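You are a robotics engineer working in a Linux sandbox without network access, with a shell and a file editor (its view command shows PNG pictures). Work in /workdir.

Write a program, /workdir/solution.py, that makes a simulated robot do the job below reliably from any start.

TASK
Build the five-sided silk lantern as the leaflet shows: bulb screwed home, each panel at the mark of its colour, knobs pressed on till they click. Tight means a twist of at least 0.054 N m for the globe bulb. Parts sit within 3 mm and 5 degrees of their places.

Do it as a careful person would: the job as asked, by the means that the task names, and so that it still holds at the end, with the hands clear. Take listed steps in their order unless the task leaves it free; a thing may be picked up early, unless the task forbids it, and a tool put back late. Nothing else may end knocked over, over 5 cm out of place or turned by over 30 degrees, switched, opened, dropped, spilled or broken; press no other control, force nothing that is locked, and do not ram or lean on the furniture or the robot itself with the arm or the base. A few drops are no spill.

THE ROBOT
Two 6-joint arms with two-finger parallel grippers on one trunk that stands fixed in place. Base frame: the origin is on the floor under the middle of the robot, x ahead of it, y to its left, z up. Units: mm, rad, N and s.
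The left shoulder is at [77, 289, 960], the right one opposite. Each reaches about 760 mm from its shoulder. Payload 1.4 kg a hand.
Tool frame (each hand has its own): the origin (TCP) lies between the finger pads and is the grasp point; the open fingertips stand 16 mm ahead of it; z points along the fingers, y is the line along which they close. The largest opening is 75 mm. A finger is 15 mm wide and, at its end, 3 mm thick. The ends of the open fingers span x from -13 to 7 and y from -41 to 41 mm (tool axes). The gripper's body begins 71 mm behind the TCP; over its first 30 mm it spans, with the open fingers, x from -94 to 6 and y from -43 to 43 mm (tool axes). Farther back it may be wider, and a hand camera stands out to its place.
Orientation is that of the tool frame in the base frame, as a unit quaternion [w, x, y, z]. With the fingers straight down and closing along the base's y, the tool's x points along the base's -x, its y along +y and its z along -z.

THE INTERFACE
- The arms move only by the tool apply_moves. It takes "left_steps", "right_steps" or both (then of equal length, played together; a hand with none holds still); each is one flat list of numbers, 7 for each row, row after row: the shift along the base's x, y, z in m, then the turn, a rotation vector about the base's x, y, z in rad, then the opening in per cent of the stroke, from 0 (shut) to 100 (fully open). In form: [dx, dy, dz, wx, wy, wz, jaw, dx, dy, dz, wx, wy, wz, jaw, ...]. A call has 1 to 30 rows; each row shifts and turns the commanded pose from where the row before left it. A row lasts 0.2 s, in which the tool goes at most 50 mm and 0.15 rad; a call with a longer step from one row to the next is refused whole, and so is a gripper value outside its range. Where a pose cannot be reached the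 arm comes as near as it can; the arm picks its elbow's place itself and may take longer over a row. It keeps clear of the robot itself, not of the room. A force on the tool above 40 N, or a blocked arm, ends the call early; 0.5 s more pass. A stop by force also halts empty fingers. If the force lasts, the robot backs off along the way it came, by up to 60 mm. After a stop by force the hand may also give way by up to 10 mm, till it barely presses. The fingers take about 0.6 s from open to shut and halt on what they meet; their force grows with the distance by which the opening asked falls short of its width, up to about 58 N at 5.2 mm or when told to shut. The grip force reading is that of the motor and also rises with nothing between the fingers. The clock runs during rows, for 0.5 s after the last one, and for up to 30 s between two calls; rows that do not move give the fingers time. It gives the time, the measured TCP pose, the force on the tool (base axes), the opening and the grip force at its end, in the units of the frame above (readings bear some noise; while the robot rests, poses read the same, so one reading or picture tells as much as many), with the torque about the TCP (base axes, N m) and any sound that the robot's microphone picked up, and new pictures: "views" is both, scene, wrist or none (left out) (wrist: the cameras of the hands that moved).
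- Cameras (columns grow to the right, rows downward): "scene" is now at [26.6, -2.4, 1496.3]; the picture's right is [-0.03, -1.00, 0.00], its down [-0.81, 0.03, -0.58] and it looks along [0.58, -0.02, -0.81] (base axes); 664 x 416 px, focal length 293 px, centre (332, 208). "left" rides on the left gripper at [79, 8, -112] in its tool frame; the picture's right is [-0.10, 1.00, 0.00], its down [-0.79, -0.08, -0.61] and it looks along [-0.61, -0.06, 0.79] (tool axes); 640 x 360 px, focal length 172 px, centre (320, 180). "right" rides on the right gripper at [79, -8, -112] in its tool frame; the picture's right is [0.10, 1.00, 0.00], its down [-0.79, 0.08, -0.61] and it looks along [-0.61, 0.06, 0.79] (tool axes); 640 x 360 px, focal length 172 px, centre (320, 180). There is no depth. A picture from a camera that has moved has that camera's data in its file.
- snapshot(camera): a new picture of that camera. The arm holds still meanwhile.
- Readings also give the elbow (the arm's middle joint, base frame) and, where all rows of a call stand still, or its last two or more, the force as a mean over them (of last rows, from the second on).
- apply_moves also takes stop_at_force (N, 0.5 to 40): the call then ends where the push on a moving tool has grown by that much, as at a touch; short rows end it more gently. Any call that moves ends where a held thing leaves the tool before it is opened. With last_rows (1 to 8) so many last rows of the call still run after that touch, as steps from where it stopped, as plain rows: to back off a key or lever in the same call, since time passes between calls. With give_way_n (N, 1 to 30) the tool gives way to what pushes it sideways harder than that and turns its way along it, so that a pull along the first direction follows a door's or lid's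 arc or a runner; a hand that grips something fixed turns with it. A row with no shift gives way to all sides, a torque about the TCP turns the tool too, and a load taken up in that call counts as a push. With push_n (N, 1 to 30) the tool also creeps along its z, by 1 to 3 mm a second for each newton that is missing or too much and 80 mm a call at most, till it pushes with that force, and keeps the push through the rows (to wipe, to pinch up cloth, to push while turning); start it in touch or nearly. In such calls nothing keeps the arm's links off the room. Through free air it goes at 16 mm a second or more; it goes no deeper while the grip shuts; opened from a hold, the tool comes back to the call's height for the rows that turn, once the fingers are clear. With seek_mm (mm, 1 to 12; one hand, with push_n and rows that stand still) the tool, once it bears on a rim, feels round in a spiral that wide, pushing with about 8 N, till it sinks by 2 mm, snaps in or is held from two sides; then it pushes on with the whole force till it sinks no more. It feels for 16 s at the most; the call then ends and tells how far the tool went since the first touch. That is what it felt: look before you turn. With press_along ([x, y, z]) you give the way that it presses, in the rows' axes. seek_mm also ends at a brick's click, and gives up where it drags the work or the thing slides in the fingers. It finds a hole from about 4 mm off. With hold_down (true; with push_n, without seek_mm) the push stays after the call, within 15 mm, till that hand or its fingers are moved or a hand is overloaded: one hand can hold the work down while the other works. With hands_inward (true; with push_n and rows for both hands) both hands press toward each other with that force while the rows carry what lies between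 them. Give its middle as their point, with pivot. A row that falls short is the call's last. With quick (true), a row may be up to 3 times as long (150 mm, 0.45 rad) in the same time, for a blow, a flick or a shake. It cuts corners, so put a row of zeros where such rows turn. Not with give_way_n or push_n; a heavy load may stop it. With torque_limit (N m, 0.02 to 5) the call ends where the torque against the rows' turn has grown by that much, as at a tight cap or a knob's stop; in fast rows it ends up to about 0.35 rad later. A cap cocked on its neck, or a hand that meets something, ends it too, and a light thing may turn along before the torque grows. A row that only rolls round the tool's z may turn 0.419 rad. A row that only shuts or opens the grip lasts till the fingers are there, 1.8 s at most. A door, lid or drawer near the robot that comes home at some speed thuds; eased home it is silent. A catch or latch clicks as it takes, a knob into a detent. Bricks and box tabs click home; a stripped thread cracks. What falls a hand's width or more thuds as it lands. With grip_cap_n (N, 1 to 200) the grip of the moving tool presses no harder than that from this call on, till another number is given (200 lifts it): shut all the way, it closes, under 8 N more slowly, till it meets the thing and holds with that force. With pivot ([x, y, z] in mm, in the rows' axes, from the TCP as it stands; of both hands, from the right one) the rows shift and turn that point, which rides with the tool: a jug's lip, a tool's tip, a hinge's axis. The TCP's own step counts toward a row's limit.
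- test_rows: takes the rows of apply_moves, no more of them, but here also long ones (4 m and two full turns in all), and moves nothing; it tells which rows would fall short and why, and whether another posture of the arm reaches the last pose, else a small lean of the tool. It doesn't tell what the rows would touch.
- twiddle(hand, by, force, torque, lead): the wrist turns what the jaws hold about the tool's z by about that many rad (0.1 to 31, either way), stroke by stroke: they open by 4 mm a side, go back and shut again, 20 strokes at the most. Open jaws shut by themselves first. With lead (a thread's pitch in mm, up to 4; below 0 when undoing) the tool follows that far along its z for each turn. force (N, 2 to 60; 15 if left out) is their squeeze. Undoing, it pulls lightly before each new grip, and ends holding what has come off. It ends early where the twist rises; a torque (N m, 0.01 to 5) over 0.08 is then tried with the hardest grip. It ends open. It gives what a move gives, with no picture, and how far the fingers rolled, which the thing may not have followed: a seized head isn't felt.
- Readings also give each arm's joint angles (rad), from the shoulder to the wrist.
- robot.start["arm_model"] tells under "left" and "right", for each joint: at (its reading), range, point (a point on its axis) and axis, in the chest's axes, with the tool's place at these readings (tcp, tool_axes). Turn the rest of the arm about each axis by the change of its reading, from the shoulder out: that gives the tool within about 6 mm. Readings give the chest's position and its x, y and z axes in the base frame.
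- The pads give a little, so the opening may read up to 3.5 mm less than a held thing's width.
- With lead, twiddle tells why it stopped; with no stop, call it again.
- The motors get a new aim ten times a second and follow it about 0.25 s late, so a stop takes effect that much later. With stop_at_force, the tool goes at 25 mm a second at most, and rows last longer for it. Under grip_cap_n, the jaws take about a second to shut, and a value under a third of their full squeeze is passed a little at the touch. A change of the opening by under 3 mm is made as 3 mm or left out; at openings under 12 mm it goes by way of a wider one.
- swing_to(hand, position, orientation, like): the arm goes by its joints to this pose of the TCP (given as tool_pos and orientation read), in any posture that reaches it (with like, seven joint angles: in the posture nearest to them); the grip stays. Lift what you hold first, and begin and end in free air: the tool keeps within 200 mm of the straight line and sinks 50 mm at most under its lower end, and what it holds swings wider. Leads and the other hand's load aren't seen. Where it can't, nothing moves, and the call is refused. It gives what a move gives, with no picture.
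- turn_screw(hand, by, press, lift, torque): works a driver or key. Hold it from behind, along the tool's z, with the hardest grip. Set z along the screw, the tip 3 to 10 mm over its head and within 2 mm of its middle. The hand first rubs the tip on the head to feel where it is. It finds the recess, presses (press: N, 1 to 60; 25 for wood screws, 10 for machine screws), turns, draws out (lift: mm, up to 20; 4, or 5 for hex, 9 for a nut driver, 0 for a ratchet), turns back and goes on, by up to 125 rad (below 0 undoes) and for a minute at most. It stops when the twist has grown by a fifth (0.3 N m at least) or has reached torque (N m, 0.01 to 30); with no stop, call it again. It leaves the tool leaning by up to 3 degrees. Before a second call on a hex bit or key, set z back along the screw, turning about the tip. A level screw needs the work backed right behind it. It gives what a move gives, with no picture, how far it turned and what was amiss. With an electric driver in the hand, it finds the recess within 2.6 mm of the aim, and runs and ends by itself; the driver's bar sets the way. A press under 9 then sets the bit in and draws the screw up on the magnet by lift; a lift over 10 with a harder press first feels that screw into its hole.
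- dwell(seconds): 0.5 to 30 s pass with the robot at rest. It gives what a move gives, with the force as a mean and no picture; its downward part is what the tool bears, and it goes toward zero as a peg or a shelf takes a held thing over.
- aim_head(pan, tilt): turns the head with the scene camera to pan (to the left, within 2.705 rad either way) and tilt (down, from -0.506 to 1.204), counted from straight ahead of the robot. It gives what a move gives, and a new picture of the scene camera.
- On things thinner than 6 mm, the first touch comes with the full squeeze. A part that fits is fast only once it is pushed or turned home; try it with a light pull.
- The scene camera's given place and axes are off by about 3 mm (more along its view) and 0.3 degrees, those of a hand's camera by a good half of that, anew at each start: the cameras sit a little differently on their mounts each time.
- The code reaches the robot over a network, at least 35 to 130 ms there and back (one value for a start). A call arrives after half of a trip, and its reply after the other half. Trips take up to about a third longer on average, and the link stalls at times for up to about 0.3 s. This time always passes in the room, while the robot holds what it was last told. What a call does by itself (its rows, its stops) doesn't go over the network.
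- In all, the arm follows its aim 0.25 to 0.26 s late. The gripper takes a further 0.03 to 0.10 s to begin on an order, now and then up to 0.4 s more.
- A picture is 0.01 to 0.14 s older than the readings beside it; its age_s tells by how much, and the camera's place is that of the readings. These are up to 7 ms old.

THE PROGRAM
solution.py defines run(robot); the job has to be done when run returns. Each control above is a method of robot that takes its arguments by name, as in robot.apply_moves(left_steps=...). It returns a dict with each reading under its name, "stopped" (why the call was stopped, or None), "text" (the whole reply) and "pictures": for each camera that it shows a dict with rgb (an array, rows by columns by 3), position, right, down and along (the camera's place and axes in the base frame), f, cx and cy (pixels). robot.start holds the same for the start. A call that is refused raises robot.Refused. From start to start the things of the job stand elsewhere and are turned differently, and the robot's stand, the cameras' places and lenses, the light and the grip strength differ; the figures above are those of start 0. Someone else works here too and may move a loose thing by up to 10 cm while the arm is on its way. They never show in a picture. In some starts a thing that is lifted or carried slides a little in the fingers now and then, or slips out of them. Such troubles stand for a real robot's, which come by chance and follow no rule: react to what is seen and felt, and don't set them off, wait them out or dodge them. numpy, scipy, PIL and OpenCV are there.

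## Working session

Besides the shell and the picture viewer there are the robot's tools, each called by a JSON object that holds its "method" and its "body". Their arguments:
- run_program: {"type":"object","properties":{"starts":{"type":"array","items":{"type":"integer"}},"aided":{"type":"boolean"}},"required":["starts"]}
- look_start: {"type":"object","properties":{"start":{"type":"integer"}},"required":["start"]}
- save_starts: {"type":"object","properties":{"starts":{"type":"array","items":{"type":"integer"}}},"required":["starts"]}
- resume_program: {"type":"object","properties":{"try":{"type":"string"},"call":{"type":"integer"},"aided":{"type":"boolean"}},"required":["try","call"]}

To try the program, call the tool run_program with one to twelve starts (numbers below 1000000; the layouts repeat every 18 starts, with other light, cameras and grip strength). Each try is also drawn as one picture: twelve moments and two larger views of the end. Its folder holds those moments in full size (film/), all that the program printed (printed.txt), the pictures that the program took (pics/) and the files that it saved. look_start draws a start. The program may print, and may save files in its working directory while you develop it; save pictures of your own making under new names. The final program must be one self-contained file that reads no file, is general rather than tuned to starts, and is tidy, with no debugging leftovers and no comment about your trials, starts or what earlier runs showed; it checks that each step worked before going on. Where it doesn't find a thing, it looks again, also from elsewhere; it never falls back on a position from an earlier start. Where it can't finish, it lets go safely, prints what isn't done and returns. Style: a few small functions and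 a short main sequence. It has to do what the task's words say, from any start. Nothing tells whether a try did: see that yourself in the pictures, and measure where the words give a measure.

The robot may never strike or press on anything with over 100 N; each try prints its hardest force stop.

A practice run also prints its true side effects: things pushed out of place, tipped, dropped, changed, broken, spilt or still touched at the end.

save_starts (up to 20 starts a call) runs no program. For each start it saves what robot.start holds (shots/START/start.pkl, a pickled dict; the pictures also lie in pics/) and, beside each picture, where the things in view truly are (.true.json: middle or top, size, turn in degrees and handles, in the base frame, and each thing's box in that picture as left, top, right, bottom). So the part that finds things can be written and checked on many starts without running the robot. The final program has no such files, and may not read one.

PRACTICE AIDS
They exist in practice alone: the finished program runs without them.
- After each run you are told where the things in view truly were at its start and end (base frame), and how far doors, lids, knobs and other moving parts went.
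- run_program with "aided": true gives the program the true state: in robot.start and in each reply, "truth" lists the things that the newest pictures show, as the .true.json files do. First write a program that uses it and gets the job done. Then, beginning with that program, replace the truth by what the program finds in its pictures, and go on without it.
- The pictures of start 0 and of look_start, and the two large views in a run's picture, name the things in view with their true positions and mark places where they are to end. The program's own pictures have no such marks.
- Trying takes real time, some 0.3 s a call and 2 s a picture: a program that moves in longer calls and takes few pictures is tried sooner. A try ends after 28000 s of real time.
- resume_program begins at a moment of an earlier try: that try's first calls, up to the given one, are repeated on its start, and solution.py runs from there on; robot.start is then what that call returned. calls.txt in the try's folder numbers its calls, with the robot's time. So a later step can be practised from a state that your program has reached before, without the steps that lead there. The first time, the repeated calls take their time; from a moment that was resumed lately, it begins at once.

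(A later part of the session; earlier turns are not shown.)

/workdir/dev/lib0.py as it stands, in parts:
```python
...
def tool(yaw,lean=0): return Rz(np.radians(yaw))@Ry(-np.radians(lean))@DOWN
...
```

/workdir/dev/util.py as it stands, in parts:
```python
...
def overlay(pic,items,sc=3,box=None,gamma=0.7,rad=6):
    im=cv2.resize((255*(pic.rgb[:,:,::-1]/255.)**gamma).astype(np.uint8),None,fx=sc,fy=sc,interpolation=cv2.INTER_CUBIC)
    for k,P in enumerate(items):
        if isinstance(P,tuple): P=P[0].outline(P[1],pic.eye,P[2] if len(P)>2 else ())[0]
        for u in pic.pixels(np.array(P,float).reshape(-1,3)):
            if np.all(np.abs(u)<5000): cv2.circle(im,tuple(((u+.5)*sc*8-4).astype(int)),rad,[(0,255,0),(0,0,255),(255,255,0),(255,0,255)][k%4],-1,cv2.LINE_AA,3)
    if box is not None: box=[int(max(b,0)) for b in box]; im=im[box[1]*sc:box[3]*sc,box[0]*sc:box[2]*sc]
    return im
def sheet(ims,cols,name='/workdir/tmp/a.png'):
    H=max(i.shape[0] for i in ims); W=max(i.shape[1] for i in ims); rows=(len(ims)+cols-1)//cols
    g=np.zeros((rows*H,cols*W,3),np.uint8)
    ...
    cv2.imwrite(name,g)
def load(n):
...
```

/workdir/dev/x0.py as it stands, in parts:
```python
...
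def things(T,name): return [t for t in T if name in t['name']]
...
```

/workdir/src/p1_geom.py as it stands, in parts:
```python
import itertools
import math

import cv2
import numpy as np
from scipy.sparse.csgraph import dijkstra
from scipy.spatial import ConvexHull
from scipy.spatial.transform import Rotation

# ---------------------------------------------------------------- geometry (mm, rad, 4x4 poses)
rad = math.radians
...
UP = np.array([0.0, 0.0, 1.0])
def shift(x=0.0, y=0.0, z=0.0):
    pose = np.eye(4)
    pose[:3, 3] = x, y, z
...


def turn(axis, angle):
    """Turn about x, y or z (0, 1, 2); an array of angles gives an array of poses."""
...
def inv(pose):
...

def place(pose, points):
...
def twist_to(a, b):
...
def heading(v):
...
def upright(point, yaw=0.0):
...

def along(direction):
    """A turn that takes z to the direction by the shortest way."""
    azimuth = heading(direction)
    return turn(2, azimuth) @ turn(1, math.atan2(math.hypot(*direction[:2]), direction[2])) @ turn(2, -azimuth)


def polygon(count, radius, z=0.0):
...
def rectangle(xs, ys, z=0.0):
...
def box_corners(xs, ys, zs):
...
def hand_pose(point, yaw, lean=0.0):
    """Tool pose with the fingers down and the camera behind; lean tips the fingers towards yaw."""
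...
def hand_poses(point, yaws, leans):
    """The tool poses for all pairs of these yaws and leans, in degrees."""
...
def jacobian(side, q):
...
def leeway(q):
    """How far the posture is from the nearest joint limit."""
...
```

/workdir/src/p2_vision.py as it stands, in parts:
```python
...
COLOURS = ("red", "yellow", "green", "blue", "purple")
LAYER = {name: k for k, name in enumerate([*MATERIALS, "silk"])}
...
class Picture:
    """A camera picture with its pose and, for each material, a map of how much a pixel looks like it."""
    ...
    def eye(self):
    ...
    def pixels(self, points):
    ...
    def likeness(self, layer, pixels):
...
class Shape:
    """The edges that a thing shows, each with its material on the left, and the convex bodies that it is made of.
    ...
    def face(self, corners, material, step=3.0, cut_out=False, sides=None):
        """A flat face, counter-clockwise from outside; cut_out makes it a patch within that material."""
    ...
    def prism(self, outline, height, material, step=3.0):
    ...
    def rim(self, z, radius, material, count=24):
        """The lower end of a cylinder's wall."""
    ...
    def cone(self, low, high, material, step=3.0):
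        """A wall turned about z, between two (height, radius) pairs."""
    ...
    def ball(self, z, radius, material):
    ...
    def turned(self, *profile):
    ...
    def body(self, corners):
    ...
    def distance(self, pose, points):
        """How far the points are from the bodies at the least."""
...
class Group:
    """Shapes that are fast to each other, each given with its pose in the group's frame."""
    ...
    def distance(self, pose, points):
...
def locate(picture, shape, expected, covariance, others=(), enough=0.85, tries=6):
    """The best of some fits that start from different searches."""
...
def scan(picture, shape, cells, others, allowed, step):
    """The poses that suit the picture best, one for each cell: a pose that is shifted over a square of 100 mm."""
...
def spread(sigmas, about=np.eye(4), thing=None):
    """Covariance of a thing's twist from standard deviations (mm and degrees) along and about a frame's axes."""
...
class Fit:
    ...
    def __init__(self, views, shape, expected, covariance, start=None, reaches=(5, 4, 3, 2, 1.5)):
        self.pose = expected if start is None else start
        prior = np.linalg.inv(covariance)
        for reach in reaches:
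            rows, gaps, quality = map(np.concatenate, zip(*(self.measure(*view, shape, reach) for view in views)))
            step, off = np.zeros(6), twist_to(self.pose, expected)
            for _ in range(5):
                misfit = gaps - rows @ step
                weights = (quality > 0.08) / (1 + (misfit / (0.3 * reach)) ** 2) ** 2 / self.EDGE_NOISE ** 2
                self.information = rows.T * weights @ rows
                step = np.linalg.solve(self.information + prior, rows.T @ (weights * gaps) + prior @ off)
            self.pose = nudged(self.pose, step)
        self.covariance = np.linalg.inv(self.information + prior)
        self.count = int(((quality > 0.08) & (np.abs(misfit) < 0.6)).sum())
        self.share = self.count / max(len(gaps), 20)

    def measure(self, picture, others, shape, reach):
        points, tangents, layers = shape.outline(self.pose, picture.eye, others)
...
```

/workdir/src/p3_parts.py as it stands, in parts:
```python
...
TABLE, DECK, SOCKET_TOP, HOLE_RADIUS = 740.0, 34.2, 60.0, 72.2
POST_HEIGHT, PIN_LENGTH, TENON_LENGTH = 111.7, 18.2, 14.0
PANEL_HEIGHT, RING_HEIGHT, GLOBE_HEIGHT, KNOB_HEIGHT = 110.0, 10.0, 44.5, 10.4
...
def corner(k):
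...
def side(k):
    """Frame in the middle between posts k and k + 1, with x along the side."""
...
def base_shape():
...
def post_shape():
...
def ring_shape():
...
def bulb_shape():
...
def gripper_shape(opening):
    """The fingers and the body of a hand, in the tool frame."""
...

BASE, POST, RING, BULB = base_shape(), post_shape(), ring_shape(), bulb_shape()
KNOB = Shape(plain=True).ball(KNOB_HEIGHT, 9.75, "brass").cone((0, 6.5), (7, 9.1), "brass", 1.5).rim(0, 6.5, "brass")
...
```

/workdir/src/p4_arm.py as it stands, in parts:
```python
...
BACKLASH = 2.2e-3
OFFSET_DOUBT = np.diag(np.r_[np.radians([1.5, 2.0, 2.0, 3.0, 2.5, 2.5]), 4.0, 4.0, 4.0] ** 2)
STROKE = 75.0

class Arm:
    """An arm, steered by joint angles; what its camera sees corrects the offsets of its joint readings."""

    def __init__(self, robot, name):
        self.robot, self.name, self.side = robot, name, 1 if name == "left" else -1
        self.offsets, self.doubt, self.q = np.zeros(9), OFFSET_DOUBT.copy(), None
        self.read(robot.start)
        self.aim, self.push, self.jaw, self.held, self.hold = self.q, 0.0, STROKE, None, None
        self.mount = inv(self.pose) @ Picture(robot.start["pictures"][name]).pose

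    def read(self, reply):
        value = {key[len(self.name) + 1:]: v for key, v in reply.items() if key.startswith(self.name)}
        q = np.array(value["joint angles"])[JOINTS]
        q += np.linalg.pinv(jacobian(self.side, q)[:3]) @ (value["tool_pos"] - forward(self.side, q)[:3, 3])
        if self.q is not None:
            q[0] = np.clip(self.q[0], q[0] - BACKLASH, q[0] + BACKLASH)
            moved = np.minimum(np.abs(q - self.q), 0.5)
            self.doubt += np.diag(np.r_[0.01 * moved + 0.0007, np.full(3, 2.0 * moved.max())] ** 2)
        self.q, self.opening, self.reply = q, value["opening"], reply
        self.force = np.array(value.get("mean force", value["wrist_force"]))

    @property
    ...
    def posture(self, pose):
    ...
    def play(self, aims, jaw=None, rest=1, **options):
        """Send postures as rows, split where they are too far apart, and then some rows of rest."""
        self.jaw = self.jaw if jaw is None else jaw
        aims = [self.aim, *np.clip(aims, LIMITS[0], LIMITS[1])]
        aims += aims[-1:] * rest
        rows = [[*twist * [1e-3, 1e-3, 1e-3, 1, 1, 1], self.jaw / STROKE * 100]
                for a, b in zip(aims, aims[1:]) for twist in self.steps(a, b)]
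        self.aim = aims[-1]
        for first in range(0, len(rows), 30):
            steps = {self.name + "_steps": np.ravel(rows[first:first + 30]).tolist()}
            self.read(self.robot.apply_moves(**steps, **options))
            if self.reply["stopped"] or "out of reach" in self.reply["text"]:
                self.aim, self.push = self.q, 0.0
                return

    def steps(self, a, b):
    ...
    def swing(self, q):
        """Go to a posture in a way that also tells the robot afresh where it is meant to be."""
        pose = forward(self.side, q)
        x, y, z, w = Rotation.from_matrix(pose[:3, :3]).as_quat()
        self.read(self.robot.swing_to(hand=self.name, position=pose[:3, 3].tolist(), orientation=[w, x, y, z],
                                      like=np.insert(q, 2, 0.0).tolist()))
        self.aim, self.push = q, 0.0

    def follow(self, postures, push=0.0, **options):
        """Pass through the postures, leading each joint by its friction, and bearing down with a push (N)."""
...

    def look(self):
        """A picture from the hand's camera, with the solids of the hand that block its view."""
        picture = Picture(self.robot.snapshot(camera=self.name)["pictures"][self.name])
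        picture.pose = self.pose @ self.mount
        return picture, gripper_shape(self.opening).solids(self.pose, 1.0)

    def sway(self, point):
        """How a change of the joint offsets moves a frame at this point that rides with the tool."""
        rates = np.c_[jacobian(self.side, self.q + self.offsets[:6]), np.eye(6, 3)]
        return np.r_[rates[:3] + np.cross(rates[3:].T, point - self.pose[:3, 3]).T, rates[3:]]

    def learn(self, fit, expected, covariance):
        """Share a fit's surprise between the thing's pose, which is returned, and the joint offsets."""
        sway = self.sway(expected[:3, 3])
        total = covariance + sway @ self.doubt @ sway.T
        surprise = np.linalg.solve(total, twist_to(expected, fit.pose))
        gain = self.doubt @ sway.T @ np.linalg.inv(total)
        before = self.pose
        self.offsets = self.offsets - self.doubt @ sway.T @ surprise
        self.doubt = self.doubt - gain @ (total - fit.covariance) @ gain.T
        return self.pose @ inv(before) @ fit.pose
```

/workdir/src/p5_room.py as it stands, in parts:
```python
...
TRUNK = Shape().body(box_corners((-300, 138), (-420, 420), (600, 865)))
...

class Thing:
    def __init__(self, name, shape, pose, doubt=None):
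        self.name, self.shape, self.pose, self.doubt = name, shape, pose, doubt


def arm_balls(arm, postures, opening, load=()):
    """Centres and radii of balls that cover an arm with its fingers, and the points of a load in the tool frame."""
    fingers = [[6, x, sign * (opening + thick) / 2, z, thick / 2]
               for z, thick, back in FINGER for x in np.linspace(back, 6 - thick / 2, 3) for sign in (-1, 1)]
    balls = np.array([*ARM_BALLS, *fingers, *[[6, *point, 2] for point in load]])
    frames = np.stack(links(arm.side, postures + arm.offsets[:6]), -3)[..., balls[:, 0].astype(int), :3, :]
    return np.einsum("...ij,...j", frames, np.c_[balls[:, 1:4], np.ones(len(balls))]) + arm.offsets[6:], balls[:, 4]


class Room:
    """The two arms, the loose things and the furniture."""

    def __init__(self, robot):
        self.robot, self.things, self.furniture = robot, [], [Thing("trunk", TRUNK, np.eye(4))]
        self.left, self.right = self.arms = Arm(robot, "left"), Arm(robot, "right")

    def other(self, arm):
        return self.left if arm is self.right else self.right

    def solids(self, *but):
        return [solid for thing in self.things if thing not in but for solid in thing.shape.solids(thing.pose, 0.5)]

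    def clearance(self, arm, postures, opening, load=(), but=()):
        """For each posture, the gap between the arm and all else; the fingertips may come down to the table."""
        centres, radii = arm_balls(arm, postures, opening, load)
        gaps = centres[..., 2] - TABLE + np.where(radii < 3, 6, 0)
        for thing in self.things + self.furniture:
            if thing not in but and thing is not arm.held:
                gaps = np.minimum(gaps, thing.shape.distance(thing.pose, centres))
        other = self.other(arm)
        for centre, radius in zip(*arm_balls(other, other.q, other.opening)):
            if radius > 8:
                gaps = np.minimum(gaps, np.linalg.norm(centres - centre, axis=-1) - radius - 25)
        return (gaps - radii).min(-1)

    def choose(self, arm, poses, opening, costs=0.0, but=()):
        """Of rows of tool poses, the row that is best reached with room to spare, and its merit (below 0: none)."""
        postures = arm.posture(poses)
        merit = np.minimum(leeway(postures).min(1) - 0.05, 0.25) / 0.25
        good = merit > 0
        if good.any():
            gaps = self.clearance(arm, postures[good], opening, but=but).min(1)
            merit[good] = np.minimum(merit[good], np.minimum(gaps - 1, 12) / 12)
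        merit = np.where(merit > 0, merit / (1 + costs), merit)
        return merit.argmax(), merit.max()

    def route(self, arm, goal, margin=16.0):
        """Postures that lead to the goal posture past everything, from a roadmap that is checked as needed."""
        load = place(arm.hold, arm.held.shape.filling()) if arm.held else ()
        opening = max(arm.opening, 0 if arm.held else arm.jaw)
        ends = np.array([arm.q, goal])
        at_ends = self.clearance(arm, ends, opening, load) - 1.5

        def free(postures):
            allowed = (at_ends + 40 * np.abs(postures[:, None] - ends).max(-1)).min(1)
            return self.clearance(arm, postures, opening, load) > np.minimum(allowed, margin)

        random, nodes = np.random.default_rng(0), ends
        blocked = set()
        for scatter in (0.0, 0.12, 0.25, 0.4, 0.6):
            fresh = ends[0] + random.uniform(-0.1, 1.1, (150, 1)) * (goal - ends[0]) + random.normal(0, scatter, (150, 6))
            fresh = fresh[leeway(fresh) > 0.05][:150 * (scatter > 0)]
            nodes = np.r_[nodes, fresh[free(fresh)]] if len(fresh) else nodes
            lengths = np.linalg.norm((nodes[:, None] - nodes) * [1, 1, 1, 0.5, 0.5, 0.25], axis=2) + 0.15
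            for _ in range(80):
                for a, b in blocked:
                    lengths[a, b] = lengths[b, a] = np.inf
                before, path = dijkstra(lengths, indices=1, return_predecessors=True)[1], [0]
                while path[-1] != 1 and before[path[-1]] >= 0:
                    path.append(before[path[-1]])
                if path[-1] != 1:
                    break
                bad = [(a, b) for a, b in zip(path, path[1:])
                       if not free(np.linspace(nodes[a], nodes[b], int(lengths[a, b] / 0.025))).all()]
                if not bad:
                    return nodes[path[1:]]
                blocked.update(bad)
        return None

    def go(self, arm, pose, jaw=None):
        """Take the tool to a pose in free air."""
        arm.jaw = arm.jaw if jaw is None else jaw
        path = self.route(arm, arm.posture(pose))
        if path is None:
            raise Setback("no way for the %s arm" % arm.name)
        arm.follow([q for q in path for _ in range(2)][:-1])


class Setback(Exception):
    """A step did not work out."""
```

View /workdir/tmp/a.png

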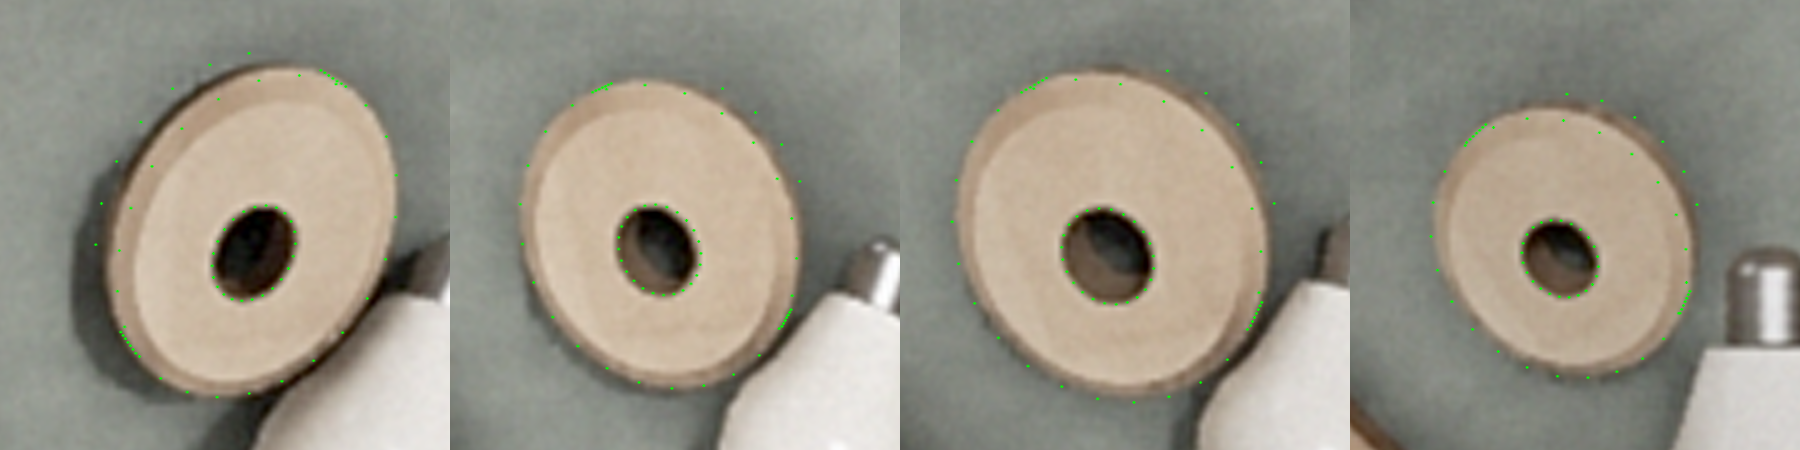

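```bash
cd /workdir; python - <<'EOF'
s=open('src/p1_geom.py').read()
s=s.replace("import math\n\nimport cv2\nimport numpy as np\n","import math\nfrom collections import namedtuple\n\nimport cv2\nimport numpy as np\nfrom scipy.linalg import block_diag\nfrom scipy.optimize import linear_sum_assignment\n")
s=s.replace('''def along(direction):''','''def spins(count):
    return turn(2, 2 * math.pi * np.arange(count) / count)


def along(direction):''')
open('src/p1_geom.py','w').write(s)

s=open('src/p3_parts.py').read()
a=s.index('BASE, POST, RING, BULB =')
s=s[:a]+'''def holder_shape():
    shape = Shape().face(polygon(24, 25, 15), "wood", 9).face(polygon(12, 7.4, 18), "wood", cut_out=True)
    return shape.turned((0, 26), (18, 26))


def furniture_shape():
    """The leaflet's stand and what stands round the work place, from the leaflet's lower left corner."""
    shape = Shape().body([[x, y, z] for y in (5, -430) for x, z in ((-5, 0), (145, 265), (300, 0), (300, 265))])
    shape.body(box_corners((10, 300), (-470, -1500), (0, 275))).body(box_corners((-600, 300), (50, 600), (0, 90)))
    return shape.body(box_corners((-600, 0), (-930, -1500), (0, 110)))


BASE, POST, RING, BULB, HOLDER = base_shape(), post_shape(), ring_shape(), bulb_shape(), holder_shape()
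KNOB = Shape(plain=True).ball(KNOB_HEIGHT, 9.75, "brass").cone((0, 6.5), (7, 9.1), "brass", 1.5).rim(0, 6.5, "brass")
PANELS = {colour: Shape(plain=True).prism(rectangle((-37, 37), (-2, 2)), PANEL_HEIGHT, colour)
          for colour in (*COLOURS, "silk")}
LEAFLET = Shape().face([[0, 0, 0], [0, -425, 0], [155, -425, 260], [155, 0, 260]], "white", 6)
POST_RACK = Shape().prism(rectangle((-27.5, 27.5), (-115, 115)), 30, "wood")
PANEL_RACK = Shape().prism(rectangle((-46, 46), (-95.7, 95.7)), 23, "wood")
POST_BORES = [shift(0, 45 * k, 18) @ turn(2, math.pi) for k in range(2, -3, -1)]
PANEL_SLOTS = [shift(0, 36 * k, 6) for k in range(2, -3, -1)]
LYING_BULB = shift(z=5.5) @ turn(1, rad(70.5))

# How a sort of part is handled: tool poses in its frame; turns that leave it the same; the opening before the grip,
# the width in it and the squeeze; how far it is lifted; the height over its seat at which it starts to go in; the tip
# that goes in first; and how far it may sit off in the fingers (mm and degrees in the tool's axes).
Kind = namedtuple("Kind", "grasps turns opening width squeeze lift entry tip slip")
BULBS = Kind(np.array([grasp @ turn(2, rad(roll)) @ shift(z=-6) for roll in (0, -18, 18)
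                       for grasp in hand_poses((0, 0, GLOBE_HEIGHT), [0], range(-70, 71, 10))]),
             spins(24), 54, 38.3, 25, 50, 8.5, 0.0, (1.5, 1.5, 1.5, 2, 2, 2))
POSTS = Kind(hand_poses((0, 0, 100), range(0, 360, 6), range(0, 41, 10)),
             spins(1), 36, 21.6, 200, 50, TENON_LENGTH, -TENON_LENGTH, (1.5, 1.5, 1.5, 0.7, 2, 0.1))
SILKS = Kind(np.concatenate([hand_poses((x, 0, 92), [0], range(-20, 51, 10)) for x in (0, -10)]),
             spins(2), 22, 3.0, 200, 100, POST_HEIGHT, 0.0, (1.0, 1.5, 1.0, 0.7, 0.7, 0.7))
RINGS = Kind(np.array([side(0) @ shift(z=-DECK + 2 + 6 * abs(pose[2, 0])) @ pose @ shift(z=-16)
                       for pose in hand_poses((0, 0, 0), (0, 180), range(-20, 31, 10))]),
             spins(5), 54, 33.6, 200, 40, PIN_LENGTH, 0.0, (1.5, 1.5, 1.5, 1.5, 1.5, 1.0))
KNOBS = Kind(hand_poses((0, 0, KNOB_HEIGHT), [0], range(-10, 41, 10)) @ shift(z=-10.5),
             spins(24), 34, 18.0, 200, 40, PIN_LENGTH - RING_HEIGHT, 0.0, (1.5, 1.5, 1.5, 1, 1, 0.1))


'''
open('src/p3_parts.py','w').write(s)

s=open('src/p4_arm.py').read()
s=s.replace('''OFFSET_DOUBT = np.diag(np.r_[np.radians([1.5, 2.0, 2.0, 3.0, 2.5, 2.5]), 4.0, 4.0, 4.0] ** 2)''','''OFFSET_DOUBT = np.r_[np.radians([1.5, 2.0, 2.0, 3.0, 2.5, 2.5]), 5.0, 5.0, 4.0]''')
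s=s.replace('''        self.offsets, self.doubt, self.q = np.zeros(9), OFFSET_DOUBT.copy(), None
        self.read(robot.start)
        self.aim, self.push, self.jaw, self.held, self.hold = self.q, 0.0, STROKE, None, None
''','''        self.offsets, self.doubt = np.zeros(9), np.diag(np.r_[OFFSET_DOUBT, np.zeros(6)] ** 2)
        self.q = self.watched = self.held = self.hold = self.grasp = None
        self.read(robot.start)
        self.aim, self.push, self.jaw, self.adrift = self.q, 0.0, STROKE, True
''')
s=s.replace("np.full(3, 2.0 * moved.max())] ** 2)","np.full(3, 2.0 * moved.max()), np.zeros(6)] ** 2)")
s=s.replace("self.q, self.opening, self.reply = q, value[\"opening\"], reply\n","self.q, self.opening, self.reply, self.picture = q, value[\"opening\"], reply, None\n")
s=s.replace('''        self.force = np.array(value.get("mean force", value["wrist_force"]))
''','''        self.force, self.twist = np.array(value.get("mean force", value["wrist_force"])), value["wrist_torque"][2]
''')
s=s.replace('''                self.aim, self.push = self.q, 0.0
                return
''','''                self.aim, self.push, self.adrift = self.q, 0.0, True
                raise Setback("the %s arm was stopped: %s" % (self.name, self.reply["stopped"] or "out of reach"))
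''')
s=s.replace("        self.aim, self.push = q, 0.0\n","        self.aim, self.push, self.adrift = q, 0.0, False\n")
a=s.index('    def look(self):')
s=s[:a]+'''    def look(self):
        """The picture of the hand's camera, with the solids of the hand that block its view."""
        self.picture = self.picture or Picture(self.robot.snapshot(camera=self.name)["pictures"][self.name])
        self.picture.pose = self.pose @ self.mount
        if self.held:
            self.held.pose = self.pose @ self.hold
        return self.picture, gripper_shape(self.opening).solids(self.pose, 1.0)

    def sway(self, point):
        """How a change of the offsets moves a frame at this point that rides with the tool."""
        rates = np.c_[jacobian(self.side, self.q + self.offsets[:6]), np.eye(6, 3)]
        return np.r_[rates[:3] + np.cross(rates[3:].T, point - self.pose[:3, 3]).T, rates[3:]]

    def watch(self, thing):
        """Let the Kalman filter follow this thing beside the offsets; gives the doubt of its pose as the hand sees it."""
        if thing is self.watched:
            self.doubt[9:, 9:] += 0.04 * thing.doubt
        else:
            self.watched, self.doubt = thing, block_diag(self.doubt[:9, :9], thing.doubt)
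        self.shows = np.c_[-self.sway(thing.pose[:3, 3]), np.eye(6)]
        return self.shows @ self.doubt @ self.shows.T

    def learn(self, fit):
        """Share a fit's surprise between the offsets and the watched thing's pose, which is returned."""
        total, before = self.shows @ self.doubt @ self.shows.T, self.pose
        gain = self.doubt @ self.shows.T @ np.linalg.inv(total)
        self.offsets = self.offsets + gain[:9] @ twist_to(self.watched.pose, fit.pose)
        self.doubt = self.doubt - gain @ (total - fit.covariance) @ gain.T
        return self.pose @ inv(before) @ fit.pose


'''
s=s.replace('''class Arm:
''','''class Setback(Exception):
    """A step did not work out."""


class Arm:
''')
open('src/p4_arm.py','w').write(s)

s=open('src/p5_room.py').read()
a=s.index('class Thing:'); b=s.index('def arm_balls(')
s=s[:a]+'''# How far a thing may be from where it is thought to be: mm and degrees, along and about its own level axes.
FIRM, LOOSE = (0.7, 0.7, 0.05, 0.02, 0.02, 0.4), (4, 4, 0.1, 0.05, 0.05, 2)


class Thing:
    """Something in the room. It may stand on another thing; a part also has a kind and, later, a seat."""

    def __init__(self, name, shape, pose, play=LOOSE, kind=None, on=None):
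        self.name, self.shape, self.pose, self.play, self.kind, self.on = name, shape, pose, play, kind, on

    @property
    def doubt(self):
        return spread(self.play, upright(self.pose[:3, 3], heading(self.pose[:3, 1]) - math.pi / 2))


'''+s[b:]
a=s.index('class Room:'); b=s.index('    def route(')
s=s[:a]+'''class Room:
    """The two arms, of which one works while the other is parked, the loose things and the furniture."""

    def __init__(self, robot):
        self.robot, self.things, self.furniture = robot, [], [Thing("trunk", TRUNK, np.eye(4))]
        self.left, self.right = self.arms = Arm(robot, "left"), Arm(robot, "right")
        self.parked = set()

    def add(self, *details, **more):
        self.things.append(Thing(*details, **more))
        return self.things[-1]

    def family(self, thing):
        return [thing] + [rider for other in self.things if other.on is thing for rider in self.family(other)]

    def whole(self, thing):
        return Group(*[(member.shape, inv(thing.pose) @ member.pose) for member in self.family(thing)])

    def move(self, thing, pose):
        change = pose @ inv(thing.pose)
        for member in self.family(thing):
            member.pose = change @ member.pose

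    def solids(self, *but):
        return [solid for thing in self.things if thing not in but for solid in thing.shape.solids(thing.pose, 0.7)]

    def see(self, arm, thing):
        """Find a thing near its place in the hand's picture; that corrects both its pose and the arm's."""
        picture, hand = arm.look()
        fit = locate(picture, self.whole(thing), thing.pose, arm.watch(thing), hand + self.solids(*self.family(thing)))
        if fit.good:
            self.move(thing, arm.learn(fit))
        return fit.good

    def see_held(self, arm):
        picture, hand = arm.look()
        expected = arm.pose @ arm.grasp
        fit = locate(picture, arm.held.shape, expected, spread(arm.held.kind.slip, arm.pose, expected),
                     hand + self.solids(arm.held))
        if fit.good:
            arm.hold = inv(arm.pose) @ fit.pose
        return fit.good

    def clearance(self, arm, postures, opening, load=(), but=()):
        """For each posture, the gap between the arm and all else; the fingertips may come down to the table."""
        centres, radii = arm_balls(arm, postures, opening, load)
        gaps = centres[..., 2] - TABLE + np.where(radii < 4, 12, 0)
        for thing in self.things + self.furniture:
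            if thing not in but and thing is not arm.held:
                gaps = np.minimum(gaps, thing.shape.distance(thing.pose, centres))
        return (gaps - radii).min(-1)

    def cost(self, arm, tools, opening, but=(), care=4.0):
        """How awkward tool poses are: leaning, near a joint's limit or near things; infinite where impossible."""
        postures = arm.posture(tools)
        cost = 1 + tools[..., 2, 2] + (0.06 / np.maximum(leeway(postures) - 0.05, 1e-6)) ** 2
        fair = cost < 6
        if fair.any():
            cost[fair] += (care / np.maximum(self.clearance(arm, postures[fair], opening, but=but), 1e-6)) ** 2
        return np.where(cost < 12, cost, np.inf)

'''+s[b:]
a=s.index('    def go(self')
s=s[:a]+'''    def go(self, arm, pose, jaw=None):
        """Take the tool to a pose in free air, with the other arm out of the way."""
        self.park(self.left if arm is self.right else self.right)
        self.parked.discard(arm.name)
        self.travel(arm, pose, jaw)

    def park(self, arm):
        if arm.name not in self.parked:
            self.travel(arm, hand_pose((225, 470 * arm.side, 990), 0))
            self.parked.add(arm.name)

    def travel(self, arm, pose, jaw=None):
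        arm.jaw, goal = arm.jaw if jaw is None else jaw, arm.posture(pose)
        if arm.adrift:
            arm.swing(arm.q)
        path = self.route(arm, goal) if leeway(goal) > 0 else None
        if path is None:
            raise Setback("no way for the %s arm" % arm.name)
        arm.follow([q for q in path for _ in range(2)][:-1])


'''
open('src/p5_room.py','w').write(s)
s=open('src/p2_vision.py').read()
s=s.replace("        self.share = self.count / max(len(gaps), 20)\n","        self.share = self.count / max(len(gaps), 20)\n        self.good = self.share > 0.5\n")
open('src/p2_vision.py','w').write(s)
EOF
cat > src/p6_survey.py <<'EOF'
# ---------------------------------------------------------------- finding the parts with the head camera

def head_picture(room, pan=0.0, tilt=1.0):
    for arm in room.arms:
        room.park(arm)
    return Picture(room.robot.aim_head(pan=pan, tilt=tilt)["pictures"]["scene"])


def best_fit(picture, shape, poses, others=()):
    fits = [locate(picture, shape, pose, spread((5, 5, 0.1, 0.05, 0.05, 4)), others, 0.7, 2) for pose in poses]
    return max(fits, key=lambda fit: fit.share * fit.count ** 0.3)


def spot(room, picture, shape, yaws, size, rest=np.eye(4), but=()):
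    """Search the work place in front of the leaflet for a shape, at least size away from what is known."""
    def allowed(points):
        x, y, _ = place(inv(room.leaflet), points).T
        gaps = [thing.shape.distance(thing.pose, points + 12 * UP) for thing in room.things if thing not in but]
        return (x < -size) & (y < 35 - size) & (np.min([*gaps, 370 + x], 0) > size)

    cells = [room.leaflet @ upright((x, y, 0), rad(yaw)) @ rest
             for x in range(-50, -400, -100) for y in range(-10, -950, -100) for yaw in yaws]
    others = room.solids(*but)
    return best_fit(picture, shape, scan(picture, shape, cells, others, allowed, 4 if size < 15 else 8)[:4], others)


def match_colours(picture, patches):
    """The colour of each of five patches of points, each colour once."""
    votes = [[picture.likeness(LAYER[colour], picture.pixels(patch)).mean() for colour in COLOURS] for patch in patches]
    return [COLOURS[k] for k in linear_sum_assignment(votes, maximize=True)[1]]


def survey(room):
    picture = head_picture(room)
    cells = [upright((x, y, TABLE), rad(yaw)) for x in range(350, 900, 100) for y in range(50, 750, 100)
             for yaw in range(-18, 19, 6)]
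    room.leaflet = best_fit(picture, LEAFLET, scan(picture, LEAFLET, cells, (), lambda p: p[:, 0] > 0, 10)[:4]).pose
    room.furniture.append(Thing("furniture", furniture_shape(), room.leaflet))
    found = lambda *details, **more: spot(room, picture, *details, **more).pose

    room.base = room.add("base", BASE, found(BASE, range(0, 72, 6), 70), FIRM)
    room.ring = room.add("ring", RING, found(RING, range(0, 72, 8), 60), kind=RINGS)
    stocked = Group((PANEL_RACK, np.eye(4)), *[(PANELS["silk"], slot) for slot in PANEL_SLOTS])
    rack = room.add("panel rack", PANEL_RACK, found(stocked, range(-48, 49, 8), 40))
    colours = match_colours(picture, [place(rack.pose @ slot, box_corners(range(-30, 31, 6), [0], (96, 100, 104)))
                                      for slot in PANEL_SLOTS])
    room.panels = {colour: room.add(colour + " panel", PANELS[colour], rack.pose @ slot, (3, 1, 0.3, 3, 0.2, 1), SILKS, rack)
                   for colour, slot in zip(colours, PANEL_SLOTS)}
    stocked = Group((POST_RACK, np.eye(4)), *[(POST, bore) for bore in POST_BORES])
    rack = room.add("post rack", POST_RACK, found(stocked, range(-30, 31, 6), 25))
    room.posts = [room.add("post", POST, rack.pose @ bore, (1, 1, 0.3, 2, 2, 0.1), POSTS, rack) for bore in POST_BORES]
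    room.bulb = room.add("bulb", BULB, found(BULB, range(0, 360, 15), 5, LYING_BULB), (5, 5, 0.2, 0.1, 0.5, 8), BULBS)
    room.holder = room.add("holder", HOLDER, found(HOLDER, [0], 20))
    room.knobs = [room.add("knob", KNOB, found(KNOB, [0], 8), kind=KNOBS) for _ in range(5)]


EOF
cat > dev/a33.py <<'EOF'
from util import *
import util
class Fake:
    Refused=Exception
    def __init__(s,f):
        s.L=pickle.load(open(f,'rb')); s.start=s.L[0]; s.r=next(r for r in s.L if r['call']=='aim_head')
    def aim_head(s,**k): return s.r
def fake_room(f):
    room=Room(Fake(f)); room.parked={'left','right'}; return room
if __name__=='__main__':
  ims=[]; _bf=util.best_fit
  def bf(*a,**k):
    f=_bf(*a,**k); sh.append('%.2f/%d'%(f.share,f.count)); return f
  util.best_fit=bf
  for s in map(int,sys.argv[2:]):
    room=fake_room(glob.glob(f'/workdir/runs/{int(sys.argv[1]):03d}_start{s}/log.pkl')[0]); t=time.time(); sh=[]; survey(room); T=room.robot.r['truth']
    out=[]
    for th in room.things:
        c={'base':[10.13,0,30],'ring':[0,0,5],'bulb':[0,0,32.5],'post':[0,0,58],'knob':[0,0,10]}.get(th.name,[0,0,55])
        key=th.name.split()[0] if 'rack' not in th.name else 'xx'; tt=[x for x in T if key in x['name'] and (key!='bulb' or 'globe' in x['name'])]
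        if tt:
            d=min(np.linalg.norm(place(th.pose@r,np.array(c,float))[:2]-x['centre'][:2]) for x in tt for r in (spins(5) if key=='base' else spins(1))); out.append('%s%.0f'%(key[0:2],d))
    print(s,' '.join(sh),'|',' '.join(out),'%.1fs'%(time.time()-t))
    p=Picture(room.robot.r['pictures']['scene']); c=p.pixels(place(room.leaflet,np.array([-180.,-450,0])))
    ims.append(overlay(p,[(th.shape,th.pose,room.solids(th)) for th in room.things],2,(c[0]-235,c[1]-90,c[0]+235,c[1]+90),rad=4))
  sheet(ims,2)
EOF
cd dev; python a33.py 21 0 1 2 3 4 5 6 7 8
```

```text
0 0.99/240 0.91/310 0.94/301 0.50/394 0.82/680 0.85/44 0.95/19 0.89/49 0.83/45 0.83/44 0.77/43 0.47/28 | ba3 ri9 ye5 bl4 gr6 re6 pu5 po4 po4 po4 po4 po5 bu2 kn55 kn191 kn1 kn2 kn6 20.4s
1 0.88/214 0.89/302 0.96/308 0.53/384 0.88/696 0.79/41 0.85/17 0.93/52 0.76/44 0.78/32 0.52/28 0.53/21 | ba6 ri12 ye7 bl11 gr7 re7 pu11 po8 po8 po7 po8 po8 bu5 kn130 kn53 kn6 kn302 kn7 21.2s
2 0.98/237 0.90/306 1.00/319 0.62/447 0.80/645 0.91/48 0.80/16 0.70/40 0.58/32 0.47/21 0.79/46 0.30/18 | ba6 ri4 ye7 bl5 gr7 re7 pu5 po5 po4 po5 po5 po5 bu7 kn5 kn209 kn6 kn7 kn114 20.6s
3 0.97/235 0.84/287 0.93/299 0.66/480 0.82/663 0.98/52 0.75/15 0.71/42 0.50/20 0.58/26 0.40/23 0.36/15 | ba4 ri14 ye3 bl5 gr3 re2 pu3 po5 po5 po4 po4 po4 bu5 kn100 kn5 kn70 kn5 kn7 18.6s
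4 0.91/221 0.92/313 0.93/296 0.56/408 0.79/606 0.86/44 0.35/7 0.63/36 0.80/16 0.58/34 0.65/13 0.48/26 | ba1 ri10 ye2 bl6 gr2 re3 pu6 po1 po1 po1 po1 po2 bu4 kn1 kn452 kn5 kn256 kn275 18.5s
5 0.53/129 0.91/308 1.00/319 0.58/419 0.75/610 0.98/50 0.80/16 0.61/33 0.72/38 0.58/31 0.56/33 0.53/23 | ba2 ri6 ye2 bl7 gr2 re3 pu7 po4 po4 po4 po4 po3 bu7 kn277 kn306 kn294 kn5 kn4 19.7s
6 0.85/205 0.90/306 0.97/311 0.60/440 0.85/691 0.81/43 0.90/18 0.88/50 0.77/44 0.68/27 0.67/28 0.42/18 | ba2 ri8 ye5 bl5 gr6 re6 pu5 po3 po4 po4 po4 po4 bu2 kn97 kn149 kn2 kn2 kn6 21.0s
7 0.85/206 0.91/310 0.94/302 0.50/359 0.86/671 0.94/50 0.85/17 0.85/47 0.82/45 0.75/45 0.74/40 0.73/41 | ba7 ri14 ye7 bl3 gr7 re7 pu3 po9 po9 po9 po9 po8 bu4 kn94 kn108 kn6 kn5 kn5 22.5s
8 0.98/237 0.91/309 0.95/305 0.64/465 0.85/694 0.96/53 0.80/16 0.76/32 0.61/36 0.61/25 0.33/15 0.33/14 | ba2 ri5 ye4 bl3 gr4 re4 pu2 po2 po2 po2 po2 po2 bu4 kn3 kn143 kn3 kn86 kn4 23.7s
```

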